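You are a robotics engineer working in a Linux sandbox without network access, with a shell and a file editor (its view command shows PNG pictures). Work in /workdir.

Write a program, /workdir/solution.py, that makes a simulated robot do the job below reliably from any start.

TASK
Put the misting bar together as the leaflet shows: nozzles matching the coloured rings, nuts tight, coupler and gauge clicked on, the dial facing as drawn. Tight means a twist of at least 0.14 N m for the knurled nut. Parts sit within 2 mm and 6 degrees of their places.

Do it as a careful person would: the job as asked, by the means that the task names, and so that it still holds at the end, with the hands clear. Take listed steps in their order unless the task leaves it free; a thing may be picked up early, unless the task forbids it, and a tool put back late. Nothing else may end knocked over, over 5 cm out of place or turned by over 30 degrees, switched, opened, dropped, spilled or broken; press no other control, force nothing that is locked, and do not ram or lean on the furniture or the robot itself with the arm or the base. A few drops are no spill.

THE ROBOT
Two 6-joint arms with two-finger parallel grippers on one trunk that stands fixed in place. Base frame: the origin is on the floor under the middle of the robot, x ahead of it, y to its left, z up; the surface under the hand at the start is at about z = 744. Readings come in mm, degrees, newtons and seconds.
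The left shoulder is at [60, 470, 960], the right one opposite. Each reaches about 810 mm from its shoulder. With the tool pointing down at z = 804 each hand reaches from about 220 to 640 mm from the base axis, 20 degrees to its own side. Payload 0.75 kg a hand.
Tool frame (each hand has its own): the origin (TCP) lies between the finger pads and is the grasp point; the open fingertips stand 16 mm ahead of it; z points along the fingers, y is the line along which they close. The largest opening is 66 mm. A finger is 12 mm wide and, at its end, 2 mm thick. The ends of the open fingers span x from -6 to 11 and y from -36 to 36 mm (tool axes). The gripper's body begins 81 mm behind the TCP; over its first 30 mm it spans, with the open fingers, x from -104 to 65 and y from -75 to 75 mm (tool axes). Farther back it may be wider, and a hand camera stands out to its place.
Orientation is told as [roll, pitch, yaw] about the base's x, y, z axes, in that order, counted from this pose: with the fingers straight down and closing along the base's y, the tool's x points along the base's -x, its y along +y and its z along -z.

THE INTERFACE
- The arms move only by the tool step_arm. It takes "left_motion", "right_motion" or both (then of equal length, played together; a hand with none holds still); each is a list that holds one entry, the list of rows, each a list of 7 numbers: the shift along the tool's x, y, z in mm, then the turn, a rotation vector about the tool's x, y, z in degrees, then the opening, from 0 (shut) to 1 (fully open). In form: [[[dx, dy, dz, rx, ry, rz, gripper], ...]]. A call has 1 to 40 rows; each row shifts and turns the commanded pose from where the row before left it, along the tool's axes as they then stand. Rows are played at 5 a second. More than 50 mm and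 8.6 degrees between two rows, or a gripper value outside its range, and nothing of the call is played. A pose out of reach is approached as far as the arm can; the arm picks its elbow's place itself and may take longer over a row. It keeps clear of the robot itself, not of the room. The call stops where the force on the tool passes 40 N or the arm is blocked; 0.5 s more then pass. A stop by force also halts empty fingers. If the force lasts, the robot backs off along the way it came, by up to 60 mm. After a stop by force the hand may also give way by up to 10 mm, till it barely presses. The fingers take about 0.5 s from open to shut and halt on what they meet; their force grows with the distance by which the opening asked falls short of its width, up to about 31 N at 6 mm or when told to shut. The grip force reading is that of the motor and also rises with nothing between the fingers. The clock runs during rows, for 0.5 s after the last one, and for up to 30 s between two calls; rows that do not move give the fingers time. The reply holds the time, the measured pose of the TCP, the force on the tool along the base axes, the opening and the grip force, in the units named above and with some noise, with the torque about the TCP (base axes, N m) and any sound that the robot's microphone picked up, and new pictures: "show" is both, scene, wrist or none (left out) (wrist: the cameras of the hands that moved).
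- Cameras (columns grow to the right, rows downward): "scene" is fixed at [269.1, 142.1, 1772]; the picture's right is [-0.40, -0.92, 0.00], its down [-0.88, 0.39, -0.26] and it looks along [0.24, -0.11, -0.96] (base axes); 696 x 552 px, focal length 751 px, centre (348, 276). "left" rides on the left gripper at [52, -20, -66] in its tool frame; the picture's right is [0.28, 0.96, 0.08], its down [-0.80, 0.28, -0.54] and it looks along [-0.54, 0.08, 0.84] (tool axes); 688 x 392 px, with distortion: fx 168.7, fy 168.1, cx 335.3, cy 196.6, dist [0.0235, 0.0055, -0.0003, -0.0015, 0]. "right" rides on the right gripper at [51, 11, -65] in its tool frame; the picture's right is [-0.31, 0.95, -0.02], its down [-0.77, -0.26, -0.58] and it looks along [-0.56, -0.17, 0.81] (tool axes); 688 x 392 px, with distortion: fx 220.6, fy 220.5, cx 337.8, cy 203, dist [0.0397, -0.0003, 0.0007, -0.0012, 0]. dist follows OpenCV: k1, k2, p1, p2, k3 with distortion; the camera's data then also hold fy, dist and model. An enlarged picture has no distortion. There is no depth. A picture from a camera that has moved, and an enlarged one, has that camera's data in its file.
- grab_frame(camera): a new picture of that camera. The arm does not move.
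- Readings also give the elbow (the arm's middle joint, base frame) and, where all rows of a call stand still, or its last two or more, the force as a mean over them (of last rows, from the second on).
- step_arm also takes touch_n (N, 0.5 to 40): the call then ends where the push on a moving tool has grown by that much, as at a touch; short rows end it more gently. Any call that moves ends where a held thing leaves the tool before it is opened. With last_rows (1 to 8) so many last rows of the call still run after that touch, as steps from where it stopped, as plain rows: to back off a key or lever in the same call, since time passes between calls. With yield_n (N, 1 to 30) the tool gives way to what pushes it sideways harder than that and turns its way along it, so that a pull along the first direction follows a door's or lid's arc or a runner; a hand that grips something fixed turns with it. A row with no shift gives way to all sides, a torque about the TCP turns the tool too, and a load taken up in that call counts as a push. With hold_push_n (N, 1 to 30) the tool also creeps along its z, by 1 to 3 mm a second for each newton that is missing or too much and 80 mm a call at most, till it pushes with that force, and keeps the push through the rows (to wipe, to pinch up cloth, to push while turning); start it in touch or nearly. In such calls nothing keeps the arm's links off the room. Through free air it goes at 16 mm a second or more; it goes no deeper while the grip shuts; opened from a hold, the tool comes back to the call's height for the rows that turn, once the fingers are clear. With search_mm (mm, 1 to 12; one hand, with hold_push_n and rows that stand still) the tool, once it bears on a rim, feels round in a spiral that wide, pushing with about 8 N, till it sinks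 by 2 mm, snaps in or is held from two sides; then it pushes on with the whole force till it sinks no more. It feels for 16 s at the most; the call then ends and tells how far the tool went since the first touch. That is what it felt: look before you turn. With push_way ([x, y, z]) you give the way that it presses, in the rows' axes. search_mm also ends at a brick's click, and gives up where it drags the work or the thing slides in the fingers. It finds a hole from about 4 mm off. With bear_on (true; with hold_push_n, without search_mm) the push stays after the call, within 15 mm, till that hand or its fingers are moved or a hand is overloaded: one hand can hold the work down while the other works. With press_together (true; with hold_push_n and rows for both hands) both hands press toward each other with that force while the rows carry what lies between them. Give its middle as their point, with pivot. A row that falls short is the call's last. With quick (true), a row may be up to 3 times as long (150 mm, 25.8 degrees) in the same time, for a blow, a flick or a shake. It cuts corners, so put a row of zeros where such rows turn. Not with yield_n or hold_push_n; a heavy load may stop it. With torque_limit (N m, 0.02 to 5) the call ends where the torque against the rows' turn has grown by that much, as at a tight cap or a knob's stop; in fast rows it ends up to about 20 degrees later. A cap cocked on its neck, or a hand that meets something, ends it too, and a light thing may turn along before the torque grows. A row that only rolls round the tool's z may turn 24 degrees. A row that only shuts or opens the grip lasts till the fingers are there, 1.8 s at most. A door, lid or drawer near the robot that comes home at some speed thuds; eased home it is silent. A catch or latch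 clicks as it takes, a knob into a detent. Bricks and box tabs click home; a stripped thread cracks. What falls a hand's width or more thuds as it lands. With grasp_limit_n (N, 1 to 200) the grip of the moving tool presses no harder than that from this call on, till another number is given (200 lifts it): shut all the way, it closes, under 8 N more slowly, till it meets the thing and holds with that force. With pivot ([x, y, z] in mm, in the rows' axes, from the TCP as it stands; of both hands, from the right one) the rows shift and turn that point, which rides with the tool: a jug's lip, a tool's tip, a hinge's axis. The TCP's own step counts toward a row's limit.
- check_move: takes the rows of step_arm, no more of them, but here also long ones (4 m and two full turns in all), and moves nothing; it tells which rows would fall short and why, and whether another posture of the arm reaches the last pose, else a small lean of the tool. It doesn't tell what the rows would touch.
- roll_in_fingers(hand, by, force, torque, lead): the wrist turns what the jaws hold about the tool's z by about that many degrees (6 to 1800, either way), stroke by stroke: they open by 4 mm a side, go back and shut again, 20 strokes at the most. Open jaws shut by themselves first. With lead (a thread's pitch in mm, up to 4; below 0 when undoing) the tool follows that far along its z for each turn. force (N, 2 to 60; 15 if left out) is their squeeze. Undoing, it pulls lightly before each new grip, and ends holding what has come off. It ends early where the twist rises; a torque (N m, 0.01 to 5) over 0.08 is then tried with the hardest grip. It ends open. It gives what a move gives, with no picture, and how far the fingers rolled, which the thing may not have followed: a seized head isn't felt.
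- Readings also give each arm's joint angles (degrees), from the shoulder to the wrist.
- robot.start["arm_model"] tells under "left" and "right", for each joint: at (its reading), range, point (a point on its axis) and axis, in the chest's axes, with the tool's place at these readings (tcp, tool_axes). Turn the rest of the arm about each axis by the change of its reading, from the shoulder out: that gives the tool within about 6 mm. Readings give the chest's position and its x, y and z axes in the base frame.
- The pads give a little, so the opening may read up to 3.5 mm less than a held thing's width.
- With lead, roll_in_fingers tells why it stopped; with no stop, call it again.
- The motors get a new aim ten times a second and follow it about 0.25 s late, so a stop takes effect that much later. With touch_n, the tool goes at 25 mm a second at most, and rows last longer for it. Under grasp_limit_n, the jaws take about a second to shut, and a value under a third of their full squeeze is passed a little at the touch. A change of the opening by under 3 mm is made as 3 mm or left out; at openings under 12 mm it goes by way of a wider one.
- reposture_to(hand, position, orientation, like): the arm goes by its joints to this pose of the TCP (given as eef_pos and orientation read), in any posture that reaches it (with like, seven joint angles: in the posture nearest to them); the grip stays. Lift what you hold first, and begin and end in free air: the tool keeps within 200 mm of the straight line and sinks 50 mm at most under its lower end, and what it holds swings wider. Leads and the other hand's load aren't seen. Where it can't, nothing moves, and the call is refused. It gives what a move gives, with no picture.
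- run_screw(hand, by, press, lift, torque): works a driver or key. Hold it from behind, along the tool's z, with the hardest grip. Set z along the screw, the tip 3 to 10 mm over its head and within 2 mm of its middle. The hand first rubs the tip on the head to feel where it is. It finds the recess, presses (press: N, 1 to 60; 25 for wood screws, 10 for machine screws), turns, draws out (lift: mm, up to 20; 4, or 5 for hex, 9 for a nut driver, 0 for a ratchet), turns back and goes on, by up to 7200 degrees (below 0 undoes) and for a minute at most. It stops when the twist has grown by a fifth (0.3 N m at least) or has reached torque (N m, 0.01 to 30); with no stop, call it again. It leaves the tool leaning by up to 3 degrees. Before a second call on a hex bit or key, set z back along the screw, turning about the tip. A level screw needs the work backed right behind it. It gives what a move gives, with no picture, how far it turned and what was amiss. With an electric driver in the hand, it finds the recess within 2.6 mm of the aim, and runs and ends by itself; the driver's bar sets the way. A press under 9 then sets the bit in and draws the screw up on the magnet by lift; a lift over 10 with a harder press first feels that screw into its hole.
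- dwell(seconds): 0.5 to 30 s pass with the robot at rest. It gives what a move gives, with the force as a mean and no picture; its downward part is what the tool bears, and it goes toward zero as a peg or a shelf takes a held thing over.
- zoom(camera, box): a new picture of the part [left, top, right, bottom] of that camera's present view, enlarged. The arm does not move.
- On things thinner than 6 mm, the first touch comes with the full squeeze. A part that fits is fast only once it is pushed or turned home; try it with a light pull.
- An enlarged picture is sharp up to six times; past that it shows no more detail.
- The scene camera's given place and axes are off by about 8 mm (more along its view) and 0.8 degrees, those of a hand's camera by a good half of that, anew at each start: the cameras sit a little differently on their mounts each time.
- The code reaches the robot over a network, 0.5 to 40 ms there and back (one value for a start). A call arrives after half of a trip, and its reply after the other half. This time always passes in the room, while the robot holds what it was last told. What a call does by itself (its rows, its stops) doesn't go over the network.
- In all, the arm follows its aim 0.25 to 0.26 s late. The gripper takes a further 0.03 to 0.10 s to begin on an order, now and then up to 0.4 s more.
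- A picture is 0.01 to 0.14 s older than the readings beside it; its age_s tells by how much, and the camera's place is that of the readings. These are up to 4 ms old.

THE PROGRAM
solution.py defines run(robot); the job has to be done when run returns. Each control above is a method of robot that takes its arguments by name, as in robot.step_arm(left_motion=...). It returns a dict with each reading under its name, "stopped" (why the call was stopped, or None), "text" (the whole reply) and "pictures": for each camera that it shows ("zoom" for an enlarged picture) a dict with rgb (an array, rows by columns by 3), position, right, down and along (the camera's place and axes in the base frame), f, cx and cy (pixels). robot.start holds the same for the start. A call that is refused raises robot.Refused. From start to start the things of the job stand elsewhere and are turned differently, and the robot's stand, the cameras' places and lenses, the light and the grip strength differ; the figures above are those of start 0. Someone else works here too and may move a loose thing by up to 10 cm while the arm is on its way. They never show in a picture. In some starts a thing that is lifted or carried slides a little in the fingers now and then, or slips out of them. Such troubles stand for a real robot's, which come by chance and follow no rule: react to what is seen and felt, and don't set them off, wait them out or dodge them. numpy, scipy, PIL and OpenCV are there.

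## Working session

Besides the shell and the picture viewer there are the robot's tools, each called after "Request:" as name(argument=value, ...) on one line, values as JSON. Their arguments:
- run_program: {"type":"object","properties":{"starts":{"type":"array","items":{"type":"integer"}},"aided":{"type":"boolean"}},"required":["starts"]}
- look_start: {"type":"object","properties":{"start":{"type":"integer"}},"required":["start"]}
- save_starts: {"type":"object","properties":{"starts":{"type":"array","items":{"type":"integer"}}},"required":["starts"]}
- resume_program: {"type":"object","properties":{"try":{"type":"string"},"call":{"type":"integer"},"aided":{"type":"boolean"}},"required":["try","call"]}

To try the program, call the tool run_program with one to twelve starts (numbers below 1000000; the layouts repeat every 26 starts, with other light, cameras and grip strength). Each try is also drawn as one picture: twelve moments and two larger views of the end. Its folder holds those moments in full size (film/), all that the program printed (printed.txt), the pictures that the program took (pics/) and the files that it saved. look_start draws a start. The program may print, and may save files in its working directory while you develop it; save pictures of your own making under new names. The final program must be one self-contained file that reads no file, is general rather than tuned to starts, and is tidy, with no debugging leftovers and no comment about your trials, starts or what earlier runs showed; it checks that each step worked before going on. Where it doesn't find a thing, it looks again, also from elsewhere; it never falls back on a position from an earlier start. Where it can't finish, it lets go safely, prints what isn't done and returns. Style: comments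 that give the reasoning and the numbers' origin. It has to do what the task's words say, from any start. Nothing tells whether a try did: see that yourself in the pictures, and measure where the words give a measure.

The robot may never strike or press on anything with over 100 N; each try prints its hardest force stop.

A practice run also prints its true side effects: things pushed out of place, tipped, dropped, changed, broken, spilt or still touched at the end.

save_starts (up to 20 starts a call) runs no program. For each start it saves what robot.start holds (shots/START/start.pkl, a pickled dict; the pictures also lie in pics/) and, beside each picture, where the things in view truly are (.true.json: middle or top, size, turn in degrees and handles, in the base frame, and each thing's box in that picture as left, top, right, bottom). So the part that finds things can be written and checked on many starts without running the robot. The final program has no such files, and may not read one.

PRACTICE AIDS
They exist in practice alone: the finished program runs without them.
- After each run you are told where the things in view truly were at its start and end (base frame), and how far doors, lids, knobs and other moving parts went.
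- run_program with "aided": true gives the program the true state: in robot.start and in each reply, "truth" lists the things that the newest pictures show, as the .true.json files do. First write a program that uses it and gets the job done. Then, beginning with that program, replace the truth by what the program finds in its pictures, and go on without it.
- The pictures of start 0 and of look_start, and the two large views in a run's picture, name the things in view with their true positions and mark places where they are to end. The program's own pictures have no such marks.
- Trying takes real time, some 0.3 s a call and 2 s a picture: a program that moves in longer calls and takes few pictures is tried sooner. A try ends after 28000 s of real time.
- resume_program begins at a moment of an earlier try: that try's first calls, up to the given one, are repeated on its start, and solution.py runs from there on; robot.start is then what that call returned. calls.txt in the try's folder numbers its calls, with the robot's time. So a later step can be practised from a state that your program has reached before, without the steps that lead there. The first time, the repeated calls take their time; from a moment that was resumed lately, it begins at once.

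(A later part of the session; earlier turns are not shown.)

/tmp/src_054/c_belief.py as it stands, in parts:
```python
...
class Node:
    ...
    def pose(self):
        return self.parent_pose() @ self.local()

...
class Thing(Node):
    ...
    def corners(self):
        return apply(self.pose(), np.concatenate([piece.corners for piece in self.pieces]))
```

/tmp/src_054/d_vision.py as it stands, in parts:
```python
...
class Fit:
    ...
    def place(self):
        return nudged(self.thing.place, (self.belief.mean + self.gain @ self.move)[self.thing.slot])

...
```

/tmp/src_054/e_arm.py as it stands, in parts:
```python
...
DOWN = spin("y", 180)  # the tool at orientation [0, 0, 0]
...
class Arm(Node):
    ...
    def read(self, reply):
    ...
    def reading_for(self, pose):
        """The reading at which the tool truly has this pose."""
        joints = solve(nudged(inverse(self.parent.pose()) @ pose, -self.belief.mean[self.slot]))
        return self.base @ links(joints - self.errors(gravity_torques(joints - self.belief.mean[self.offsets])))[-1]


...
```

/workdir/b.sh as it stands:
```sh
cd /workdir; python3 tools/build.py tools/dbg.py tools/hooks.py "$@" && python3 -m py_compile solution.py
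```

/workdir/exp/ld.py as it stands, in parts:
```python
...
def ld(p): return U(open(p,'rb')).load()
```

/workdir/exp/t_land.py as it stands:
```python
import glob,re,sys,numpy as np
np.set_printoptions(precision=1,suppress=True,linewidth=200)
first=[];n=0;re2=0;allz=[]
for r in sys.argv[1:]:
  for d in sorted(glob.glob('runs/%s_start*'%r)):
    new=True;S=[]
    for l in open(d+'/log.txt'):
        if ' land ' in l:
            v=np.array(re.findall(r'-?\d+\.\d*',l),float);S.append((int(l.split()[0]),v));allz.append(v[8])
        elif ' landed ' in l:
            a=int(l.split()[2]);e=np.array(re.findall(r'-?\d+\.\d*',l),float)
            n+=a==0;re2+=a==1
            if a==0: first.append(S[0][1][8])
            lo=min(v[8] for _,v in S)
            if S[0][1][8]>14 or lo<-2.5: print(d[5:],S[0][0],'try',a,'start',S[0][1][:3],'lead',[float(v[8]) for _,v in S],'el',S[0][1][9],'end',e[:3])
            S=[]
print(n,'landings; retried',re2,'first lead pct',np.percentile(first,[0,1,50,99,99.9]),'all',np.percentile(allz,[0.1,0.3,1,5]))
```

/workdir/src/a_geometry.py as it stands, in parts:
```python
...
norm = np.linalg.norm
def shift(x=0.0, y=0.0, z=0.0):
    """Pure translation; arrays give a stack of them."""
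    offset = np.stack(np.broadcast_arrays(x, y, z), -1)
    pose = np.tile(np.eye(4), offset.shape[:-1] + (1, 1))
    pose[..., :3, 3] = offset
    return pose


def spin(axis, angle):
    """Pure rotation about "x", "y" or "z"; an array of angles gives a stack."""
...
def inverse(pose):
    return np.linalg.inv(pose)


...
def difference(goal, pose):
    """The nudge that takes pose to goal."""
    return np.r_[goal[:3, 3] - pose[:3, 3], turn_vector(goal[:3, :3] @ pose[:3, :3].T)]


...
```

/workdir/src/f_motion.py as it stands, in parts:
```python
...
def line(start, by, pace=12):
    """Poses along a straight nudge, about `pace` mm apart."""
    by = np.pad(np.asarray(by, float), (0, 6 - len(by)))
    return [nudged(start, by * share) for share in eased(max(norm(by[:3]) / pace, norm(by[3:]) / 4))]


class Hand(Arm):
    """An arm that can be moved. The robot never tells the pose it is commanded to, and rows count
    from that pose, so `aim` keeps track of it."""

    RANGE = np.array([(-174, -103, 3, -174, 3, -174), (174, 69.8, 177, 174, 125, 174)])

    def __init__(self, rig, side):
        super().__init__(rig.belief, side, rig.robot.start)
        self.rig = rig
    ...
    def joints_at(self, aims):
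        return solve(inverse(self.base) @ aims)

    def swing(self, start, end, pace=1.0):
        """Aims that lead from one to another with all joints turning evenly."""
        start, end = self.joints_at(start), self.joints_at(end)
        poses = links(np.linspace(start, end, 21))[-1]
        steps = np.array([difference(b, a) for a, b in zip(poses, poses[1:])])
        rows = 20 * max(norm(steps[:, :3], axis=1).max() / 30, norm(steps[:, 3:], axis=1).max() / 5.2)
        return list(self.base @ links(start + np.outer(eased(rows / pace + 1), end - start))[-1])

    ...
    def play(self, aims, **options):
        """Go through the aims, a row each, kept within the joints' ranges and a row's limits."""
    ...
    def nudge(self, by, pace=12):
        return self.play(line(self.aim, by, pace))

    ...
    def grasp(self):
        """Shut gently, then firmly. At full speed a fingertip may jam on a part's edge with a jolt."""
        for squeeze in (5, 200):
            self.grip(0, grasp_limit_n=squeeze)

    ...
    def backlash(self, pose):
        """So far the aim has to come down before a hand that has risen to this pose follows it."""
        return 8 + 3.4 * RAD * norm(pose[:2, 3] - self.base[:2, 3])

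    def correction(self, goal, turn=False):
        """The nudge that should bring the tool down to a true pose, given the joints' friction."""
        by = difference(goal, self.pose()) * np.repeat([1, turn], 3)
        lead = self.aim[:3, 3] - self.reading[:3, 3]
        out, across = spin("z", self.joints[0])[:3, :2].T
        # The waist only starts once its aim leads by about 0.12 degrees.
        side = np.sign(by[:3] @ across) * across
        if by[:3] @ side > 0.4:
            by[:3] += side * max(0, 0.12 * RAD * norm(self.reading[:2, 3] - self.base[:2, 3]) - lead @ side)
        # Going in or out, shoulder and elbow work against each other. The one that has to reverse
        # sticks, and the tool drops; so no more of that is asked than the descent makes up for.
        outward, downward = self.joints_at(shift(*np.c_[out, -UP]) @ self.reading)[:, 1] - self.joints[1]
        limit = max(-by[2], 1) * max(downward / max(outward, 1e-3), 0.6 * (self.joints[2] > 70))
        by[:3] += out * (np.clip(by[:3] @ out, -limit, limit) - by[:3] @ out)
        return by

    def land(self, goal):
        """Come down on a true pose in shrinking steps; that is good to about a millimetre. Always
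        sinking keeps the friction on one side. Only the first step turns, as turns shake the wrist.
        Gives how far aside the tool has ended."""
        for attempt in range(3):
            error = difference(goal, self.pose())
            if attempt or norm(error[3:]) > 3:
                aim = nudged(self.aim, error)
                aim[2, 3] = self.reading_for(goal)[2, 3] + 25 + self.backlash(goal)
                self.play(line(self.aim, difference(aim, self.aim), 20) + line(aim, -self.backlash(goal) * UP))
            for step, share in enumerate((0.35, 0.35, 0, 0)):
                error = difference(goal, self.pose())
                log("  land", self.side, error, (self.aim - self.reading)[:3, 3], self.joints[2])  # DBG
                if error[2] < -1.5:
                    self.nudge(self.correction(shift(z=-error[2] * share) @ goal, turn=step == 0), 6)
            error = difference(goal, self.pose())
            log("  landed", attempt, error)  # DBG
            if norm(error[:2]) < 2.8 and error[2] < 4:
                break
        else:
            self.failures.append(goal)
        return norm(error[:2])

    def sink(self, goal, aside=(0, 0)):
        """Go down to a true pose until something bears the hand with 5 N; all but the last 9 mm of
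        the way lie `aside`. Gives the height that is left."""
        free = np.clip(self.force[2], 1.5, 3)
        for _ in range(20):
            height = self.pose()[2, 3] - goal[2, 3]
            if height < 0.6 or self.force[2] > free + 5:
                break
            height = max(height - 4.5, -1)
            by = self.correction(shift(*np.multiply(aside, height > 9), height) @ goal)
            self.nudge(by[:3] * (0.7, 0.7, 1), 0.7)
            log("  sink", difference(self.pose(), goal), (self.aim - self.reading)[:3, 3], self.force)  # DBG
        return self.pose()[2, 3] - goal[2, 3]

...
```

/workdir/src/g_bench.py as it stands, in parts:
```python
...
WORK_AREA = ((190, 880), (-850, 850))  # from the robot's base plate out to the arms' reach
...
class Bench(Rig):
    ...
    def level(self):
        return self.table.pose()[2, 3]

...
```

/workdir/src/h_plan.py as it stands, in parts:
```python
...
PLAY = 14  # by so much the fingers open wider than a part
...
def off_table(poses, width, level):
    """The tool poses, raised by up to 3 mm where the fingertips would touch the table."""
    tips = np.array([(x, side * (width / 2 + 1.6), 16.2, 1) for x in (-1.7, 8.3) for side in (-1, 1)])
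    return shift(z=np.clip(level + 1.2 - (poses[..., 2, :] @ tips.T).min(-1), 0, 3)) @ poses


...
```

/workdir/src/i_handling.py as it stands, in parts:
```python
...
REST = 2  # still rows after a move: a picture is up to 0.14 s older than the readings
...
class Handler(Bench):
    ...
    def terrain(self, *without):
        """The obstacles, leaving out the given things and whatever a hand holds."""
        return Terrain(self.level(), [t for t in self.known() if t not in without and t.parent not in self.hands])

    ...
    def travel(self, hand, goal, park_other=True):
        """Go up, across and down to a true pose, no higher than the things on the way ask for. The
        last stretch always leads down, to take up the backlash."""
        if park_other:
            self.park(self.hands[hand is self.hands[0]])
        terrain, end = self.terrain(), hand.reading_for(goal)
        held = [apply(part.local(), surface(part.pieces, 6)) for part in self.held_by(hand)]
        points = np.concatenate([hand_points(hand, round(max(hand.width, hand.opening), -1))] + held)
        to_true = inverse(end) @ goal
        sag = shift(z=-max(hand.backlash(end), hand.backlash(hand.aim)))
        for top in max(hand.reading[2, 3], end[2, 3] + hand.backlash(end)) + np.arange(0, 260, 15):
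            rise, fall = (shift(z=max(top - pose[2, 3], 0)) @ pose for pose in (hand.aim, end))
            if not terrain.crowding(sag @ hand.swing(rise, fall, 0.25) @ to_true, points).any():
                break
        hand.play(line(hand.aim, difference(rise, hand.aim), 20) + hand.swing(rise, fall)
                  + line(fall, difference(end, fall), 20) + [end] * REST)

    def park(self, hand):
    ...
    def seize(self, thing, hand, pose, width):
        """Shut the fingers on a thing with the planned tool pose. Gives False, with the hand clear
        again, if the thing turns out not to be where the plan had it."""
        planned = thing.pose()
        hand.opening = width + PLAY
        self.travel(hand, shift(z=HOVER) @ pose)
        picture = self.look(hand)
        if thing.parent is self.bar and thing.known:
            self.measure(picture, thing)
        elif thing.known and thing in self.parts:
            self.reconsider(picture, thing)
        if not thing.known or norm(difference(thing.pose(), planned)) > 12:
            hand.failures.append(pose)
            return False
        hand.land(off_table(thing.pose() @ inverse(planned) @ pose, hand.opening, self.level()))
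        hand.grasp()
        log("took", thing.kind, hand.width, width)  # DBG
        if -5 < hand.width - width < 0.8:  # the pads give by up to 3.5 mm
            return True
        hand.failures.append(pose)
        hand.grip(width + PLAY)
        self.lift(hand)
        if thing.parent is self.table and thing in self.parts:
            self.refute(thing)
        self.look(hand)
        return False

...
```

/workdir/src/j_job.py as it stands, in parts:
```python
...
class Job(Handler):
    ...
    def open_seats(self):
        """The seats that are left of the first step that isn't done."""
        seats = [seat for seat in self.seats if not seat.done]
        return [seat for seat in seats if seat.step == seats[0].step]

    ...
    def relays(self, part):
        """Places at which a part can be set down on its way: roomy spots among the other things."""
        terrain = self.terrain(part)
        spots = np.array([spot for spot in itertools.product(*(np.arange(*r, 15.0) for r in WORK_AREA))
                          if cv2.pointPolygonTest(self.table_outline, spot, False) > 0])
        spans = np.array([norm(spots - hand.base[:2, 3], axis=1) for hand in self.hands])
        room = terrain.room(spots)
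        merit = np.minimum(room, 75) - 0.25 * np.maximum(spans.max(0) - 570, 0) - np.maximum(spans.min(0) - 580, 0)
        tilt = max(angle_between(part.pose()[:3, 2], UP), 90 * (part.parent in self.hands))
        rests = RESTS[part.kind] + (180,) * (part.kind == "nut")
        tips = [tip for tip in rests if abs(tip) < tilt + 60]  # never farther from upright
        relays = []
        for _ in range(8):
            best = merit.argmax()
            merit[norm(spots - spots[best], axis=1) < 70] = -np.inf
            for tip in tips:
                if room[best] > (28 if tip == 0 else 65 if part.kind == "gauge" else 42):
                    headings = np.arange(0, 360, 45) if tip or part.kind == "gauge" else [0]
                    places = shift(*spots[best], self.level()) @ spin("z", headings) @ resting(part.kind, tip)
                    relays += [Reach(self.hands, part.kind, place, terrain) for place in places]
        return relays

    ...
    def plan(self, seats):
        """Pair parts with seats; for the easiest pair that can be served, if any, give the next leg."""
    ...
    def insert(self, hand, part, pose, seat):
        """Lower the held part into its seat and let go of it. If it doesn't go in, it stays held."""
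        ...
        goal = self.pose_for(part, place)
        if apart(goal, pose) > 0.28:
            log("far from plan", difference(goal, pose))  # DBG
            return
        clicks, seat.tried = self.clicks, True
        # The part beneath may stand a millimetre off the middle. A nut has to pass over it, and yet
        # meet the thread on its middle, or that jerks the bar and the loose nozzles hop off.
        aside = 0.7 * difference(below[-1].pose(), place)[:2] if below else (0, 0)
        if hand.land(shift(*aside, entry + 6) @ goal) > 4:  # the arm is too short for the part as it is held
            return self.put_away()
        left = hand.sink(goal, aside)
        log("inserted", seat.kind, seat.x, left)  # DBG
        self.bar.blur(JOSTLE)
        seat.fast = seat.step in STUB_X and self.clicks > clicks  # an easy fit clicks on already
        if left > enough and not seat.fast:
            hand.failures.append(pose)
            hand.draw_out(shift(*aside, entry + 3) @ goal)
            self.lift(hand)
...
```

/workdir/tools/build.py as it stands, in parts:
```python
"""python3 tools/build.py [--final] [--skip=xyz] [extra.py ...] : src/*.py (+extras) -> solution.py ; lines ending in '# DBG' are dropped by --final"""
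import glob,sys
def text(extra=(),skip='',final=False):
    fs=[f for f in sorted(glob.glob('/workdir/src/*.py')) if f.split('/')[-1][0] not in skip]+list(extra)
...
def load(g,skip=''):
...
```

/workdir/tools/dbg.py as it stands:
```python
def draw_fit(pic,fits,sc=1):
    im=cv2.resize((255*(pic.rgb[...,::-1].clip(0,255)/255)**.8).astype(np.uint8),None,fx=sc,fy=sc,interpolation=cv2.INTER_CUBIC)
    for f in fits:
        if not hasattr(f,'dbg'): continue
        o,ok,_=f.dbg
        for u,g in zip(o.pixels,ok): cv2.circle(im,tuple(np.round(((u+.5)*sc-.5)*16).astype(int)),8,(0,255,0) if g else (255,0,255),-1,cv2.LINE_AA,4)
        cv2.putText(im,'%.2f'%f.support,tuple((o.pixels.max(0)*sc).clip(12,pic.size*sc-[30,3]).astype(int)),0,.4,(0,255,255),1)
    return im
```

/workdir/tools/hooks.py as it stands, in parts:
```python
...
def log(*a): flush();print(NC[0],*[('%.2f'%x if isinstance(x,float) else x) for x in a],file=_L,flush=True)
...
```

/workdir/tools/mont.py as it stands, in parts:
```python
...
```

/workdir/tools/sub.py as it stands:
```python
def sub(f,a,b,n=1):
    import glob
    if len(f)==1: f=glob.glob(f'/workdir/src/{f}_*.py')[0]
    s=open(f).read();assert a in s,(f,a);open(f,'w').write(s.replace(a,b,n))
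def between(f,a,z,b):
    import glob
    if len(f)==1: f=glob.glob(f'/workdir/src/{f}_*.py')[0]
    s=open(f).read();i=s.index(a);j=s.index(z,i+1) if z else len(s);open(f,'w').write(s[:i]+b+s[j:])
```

```bash
cd /workdir
python3 - <<'E'
import sys;sys.path.insert(0,'tools')
from sub import *
between('f','    def land(self, goal):','    def sink(self','''    def land(self, goal):
        """Come down on a true pose in shrinking steps; that is good to about a millimetre. Always
        sinking keeps the friction on one side. Only the first step turns, as turns shake the wrist.
        Gives how far aside the tool has ended, or infinity if something was in the way."""
        for attempt in range(3):
            if attempt or norm(difference(goal, self.pose())[3:]) > 3:
                start = shift(z=28) @ self.reading_for(goal)
                top = self.above(start, self.backlash(goal))
                self.play(path(self.aim, shift(z=top[2, 3] - self.aim[2, 3]) @ self.aim, top, start))
            for step, share in enumerate((0.35, 0.35, 0, 0)):
                error = difference(goal, self.pose())
                log("  land", self.side, error, (self.aim - self.reading)[:3, 3], self.joints[2], self.force[2])  # DBG
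                if error[2] < -4 and self.force[2] > 12:  # friction alone reads less on the way down
                    return np.inf
                if error[2] < -1.5:
                    self.nudge(self.correction(shift(z=-error[2] * share) @ goal, turn=step == 0), 6)
            error = difference(goal, self.pose())
            log("  landed", attempt, error)  # DBG
            if norm(error[:2]) < 2.8 and error[2] < 4:
                break
        else:
            self.failures.append(goal)
        return norm(error[:2])

''')
sub('f','''    def correction(self, goal, turn=False):''','''    def above(self, aim, height):
        """Where to come down to an aim from, so that the shoulder turns through its 3 degrees of
        backlash. Far out the way has to slant, or the elbow would make the whole descent."""
        joints = self.joints_at(aim)
        starts = shift(*np.outer(spin("z", joints[0])[:2, 0], -np.arange(20)), height) @ aim
        return starts[np.minimum(joints[1] - self.joints_at(starts)[:, 1], 3).argmax()]

    def correction(self, goal, turn=False):''')
sub('f','''class Hand(Arm):''','''def path(*corners):
    """Poses along brisk straight lines from corner to corner."""
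    return [pose for start, end in zip(corners, corners[1:]) for pose in line(start, difference(end, start), 20)]


class Hand(Arm):''')
sub('i','''            rise, fall = (shift(z=max(top - pose[2, 3], 0)) @ pose for pose in (hand.aim, end))
''','''            rise, fall = shift(z=max(top - hand.aim[2, 3], 0)) @ hand.aim, hand.above(end, top - end[2, 3])
''')
sub('i','''        hand.play(line(hand.aim, difference(rise, hand.aim), 20) + hand.swing(rise, fall)
                  + line(fall, difference(end, fall), 20) + [end] * REST)
''','''        hand.play(path(hand.aim, rise) + hand.swing(rise, fall) + path(fall, end) + [end] * REST)
''')
sub('i','''        hand.land(off_table(thing.pose() @ inverse(planned) @ pose, hand.opening, self.level()))
        hand.grasp()
        log("took", thing.kind, hand.width, width)  # DBG
''','''        if hand.land(off_table(thing.pose() @ inverse(planned) @ pose, hand.opening, self.level())) < PLAY / 2:
            hand.grasp()
        log("took", thing.kind, hand.width, width)  # DBG
''')
sub('j','''        if hand.land(shift(*aside, entry + 6) @ goal) > 4:  # the arm is too short for the part as it is held
''','''        if hand.land(shift(*aside, entry + 6) @ goal) > 4:  # the part can't get there as it is held
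''')
sub('j','''        spots = np.array([spot for spot in itertools.product(*(np.arange(*r, 15.0) for r in WORK_AREA))
                          if cv2.pointPolygonTest(self.table_outline, spot, False) > 0])
        spans = np.array([norm(spots - hand.base[:2, 3], axis=1) for hand in self.hands])
        room = terrain.room(spots)
        merit = np.minimum(room, 75) - 0.25 * np.maximum(spans.max(0) - 570, 0) - np.maximum(spans.min(0) - 580, 0)
''','''        spots = np.array(list(itertools.product(*(np.arange(*r, 15.0) for r in WORK_AREA))))
        inside = np.array([cv2.pointPolygonTest(self.table_outline, tuple(spot), True) for spot in spots])
        spans = np.array([norm(spots - hand.base[:2, 3], axis=1) for hand in self.hands])
        room = terrain.room(spots)
        # The table may end right behind the outermost things. Best are spots that both hands reach upright.
        merit = np.where(inside > 0, np.minimum(room, 75) + 0.6 * np.minimum(inside, 30), -np.inf)
        merit -= 0.25 * np.maximum(spans.max(0) - 570, 0) + np.maximum(spans.min(0) - 580, 0)
''')
E
bash b.sh; sed -n 1,40p exp/t_plan.py; ls exp/lay*.pkl | wc -l
python3 - <<'E'
import glob,re,numpy as np
f=[]
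for d in glob.glob('/workdir/runs/06[89]_start*'):
    S=[]
    for l in open(d+'/log.txt'):
        if ' sink ' in l: S.append(float(re.findall(r'-?\d+\.\d*',l)[-1]))
        elif S: f+=S[:-2];S=[]
print(len(f),np.percentile(f,[1,50,90,99,100]))
E
rm -f v/a.png; python3 tools/mont.py v/a.png 2 0.8 runs/069_start2021/d1086.jpg runs/069_start2021/d1094.jpg
```

```text
exec(open('/workdir/exp/off.py').read())
def load(s,cls=None):
    b=(cls or Bench)(Fake(rec(s)));L=pickle.load(open(f'/workdir/exp/lay{s}.pkl','rb'));T=truth(s)[0];z=T['foot_top_z'][0];b.table.place=shift(z=z)
    fix=shift(*T['centre'][:2])@shift(*-L[0][1][:3,3])
    for t,(k,P) in zip(b.things,L): t.attach(b.table,fix@P,(1,1,0,0,0,1))
    return b
if __name__=='__main__' and 'LIB' not in globals():
  for s in [int(a) for a in sys.argv[1:]] or STARTS:
    b=load(s);t0=time.time();out=[];ter=Terrain(b.level(),b.things);n=0
    G={}
    for p in b.parts:
        k=p.kind.split()[-1];R=Reach(b.hands,p.kind,p.pose(),Terrain(b.level(),[t for t in b.things if t is not p]))
        xs=[STUB_X[k]] if k in STUB_X else [x for x,c in zip(PORT_X,RING_COLOURS) if k!='nozzle' or c in p.kind]
        for x in xs:
            if (p.kind,x) not in G: G[p.kind,x]=Reach(b.hands,p.kind,b.bar.pose()@shift(x,0,SEAT_HEIGHT[k]+4),ter)
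        p.c=[min(first_leg(R,G[p.kind,x],[])[0],20) for x in xs]
        if R.costs.min()>2.5: out.append('%s(%d,%d)%.1f'%(k[:3],*p.pose()[:2,3],R.costs.min()))
    from scipy.optimize import linear_sum_assignment as lsa
    res=[]
    for k in dict.fromkeys(PARTS):
        C=np.array([p.c for p in b.parts if p.kind==k]);res.append(k[:2]+' '+' '.join('%.0f'%c if c<20 else 'X' for c in C[lsa(C)]))
    print(s,'%.0fs'%(time.time()-t0),' | '.join(res),out)
16
1681 [0.48 2.2  3.1  5.3  7.5 ]
```

View /workdir/v/a.png

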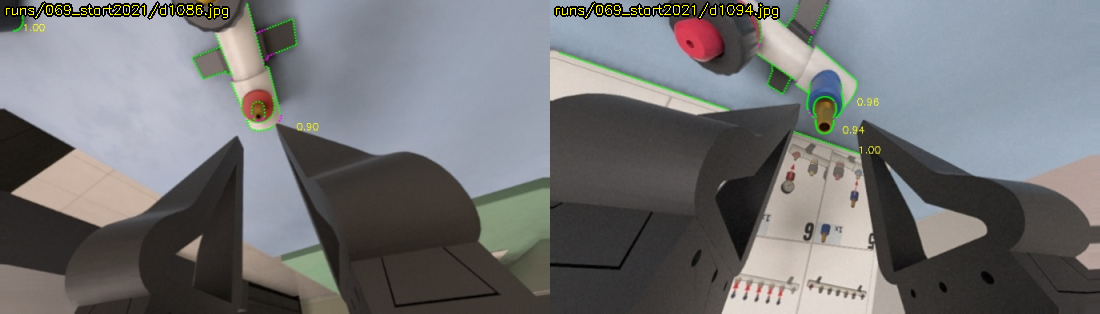

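```bash
cd /workdir && cat exp/ld.py | head -12; cat > exp/t_rel.py <<'E'
exec(open('/workdir/exp/ld.py').read())
import glob
for d in sorted(glob.glob('/workdir/runs/06[89]_start*'))[::2]:
    j=ld(d+'/p32.pkl');seats=j.open_seats();leg=j.plan(seats)
    print(d[-4:],None if not leg else 'seat' if leg.seat else (leg.place[:2,3].round().tolist(),round(cv2.pointPolygonTest(j.table_outline,tuple(leg.place[:2,3]),True))),end='; ')
h=j.hands[0];print()
for r,z,lean in((300,790,0),(500,790,0),(560,850,0),(585,850,0),(650,850,20),(720,790,45),(200,1050,0)):
    a=h.base@shift(r,0,z-960)@spin('y',-lean)@DOWN;print((r,z,lean),(h.above(a,h.backlash(a))-a)[:3,3].round().tolist(),end=' ')
E
python3 exp/t_rel.py 2>&1 | grep -v LEG | tail -8 | cut -c1-900
```

```text
import sys,pickle,json,glob,time,types
sys.path.insert(0,'/workdir/tools');import build
build.load(globals());exec(open('/workdir/tools/dbg.py').read())
np.set_printoptions(precision=1,suppress=True,linewidth=200)
def log(*a): print(*a)
def note_fit(*a): pass
class U(pickle.Unpickler):
    def find_class(s,m,n): return globals()[n] if n in globals() and not m.startswith(('numpy','scipy','builtins')) else super().find_class(m,n)
def ld(p): return U(open(p,'rb')).load()
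Traceback (most recent call last):
  File "/workdir/exp/t_rel.py", line 4, in <module>
    j=ld(d+'/p32.pkl');seats=j.open_seats();leg=j.plan(seats)
                             ^^^^^^^^^^^^
AttributeError: 'tuple' object has no attribute 'open_seats'
```

```bash
cd /workdir && sed -i "s#j=ld(d+'/p32.pkl');#j=ld(d+'/p32.pkl')[0];log=lambda *a:0;#" exp/t_rel.py; python3 exp/t_rel.py 2>&1 | tail -8 | cut -c1-900
```

```text
1049 ([302.0, 12.0], 25); 2000 ([423.0, -78.0], 46); 2002 ([295.0, -40.0], 31); 2004 ([325.0, -70.0], 4); 2006 None; 2008 seat; 2010 ([355.0, -40.0], 28); 2012 ([302.0, 28.0], 24); 2014 ([340.0, -100.0], 34); 2016 ([310.0, -55.0], 28); 2018 ([340.0, -85.0], 30); 2020 ([340.0, -25.0], 44); 
(300, 790, 0) [0.0, 0.0, 26.0] (500, 790, 0) [0.0, 0.0, 38.0] (560, 850, 0) [-4.0, 0.0, 41.0] (585, 850, 0) [-6.0, 0.0, 43.0] (650, 850, 20) [-5.0, 0.0, 47.0] (720, 790, 45) [0.0, 0.0, 51.0] (200, 1050, 0) [-17.0, 0.0, 20.0] 
```

```bash
cd /workdir && bash b.sh; cat > exp/t_land2.py <<'E'
import glob,re,sys,numpy as np
for r in sys.argv[1:]:
  first=[];n=re2=0;F=[];E=[]
  for d in sorted(glob.glob('runs/%s_start*'%r)):
    S=[]
    for l in open(d+'/log.txt'):
        if ' land ' in l:
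            v=np.array(re.findall(r'-?\d+\.\d*',l),float);S.append(v)
            if len(v)>10 and v[2]<-4:
                F.append(v[10])
                if v[10]>10: print(d[-4:],l.split()[0],'force',v[10],'z',v[2])
        elif ' landed ' in l:
            a=int(l.split()[2]);e=np.array(re.findall(r'-?\d+\.\d*',l),float);n+=a==0;re2+=a==1
            if a==0: first.append(S[0][8]);E.append((np.hypot(*e[:2]),e[2]))
            S=[]
        elif ' see ' in l: S=[]
  print(r,n,'retried',re2,'lead',np.percentile(first,[50,90,99,100]).round(1),'xy,z',np.percentile(E,[50,90,99,100],axis=0).T.round(1).tolist(),'force',np.percentile(F or [0],[50,99,100]).round(1))
E
python3 exp/t_land2.py 068 069
```

```text
068 934 retried 91 lead [ 4.6 15.1 23.  25.5] xy,z [[0.8, 2.8, 5.7, 19.6], [0.1, 1.8, 3.9, 9.2]] force [0. 0. 0.]
069 969 retried 118 lead [ 5.  15.7 23.4 31. ] xy,z [[1.0, 3.0, 5.5, 9.4], [0.3, 2.0, 5.2, 14.5]] force [0. 0. 0.]
```

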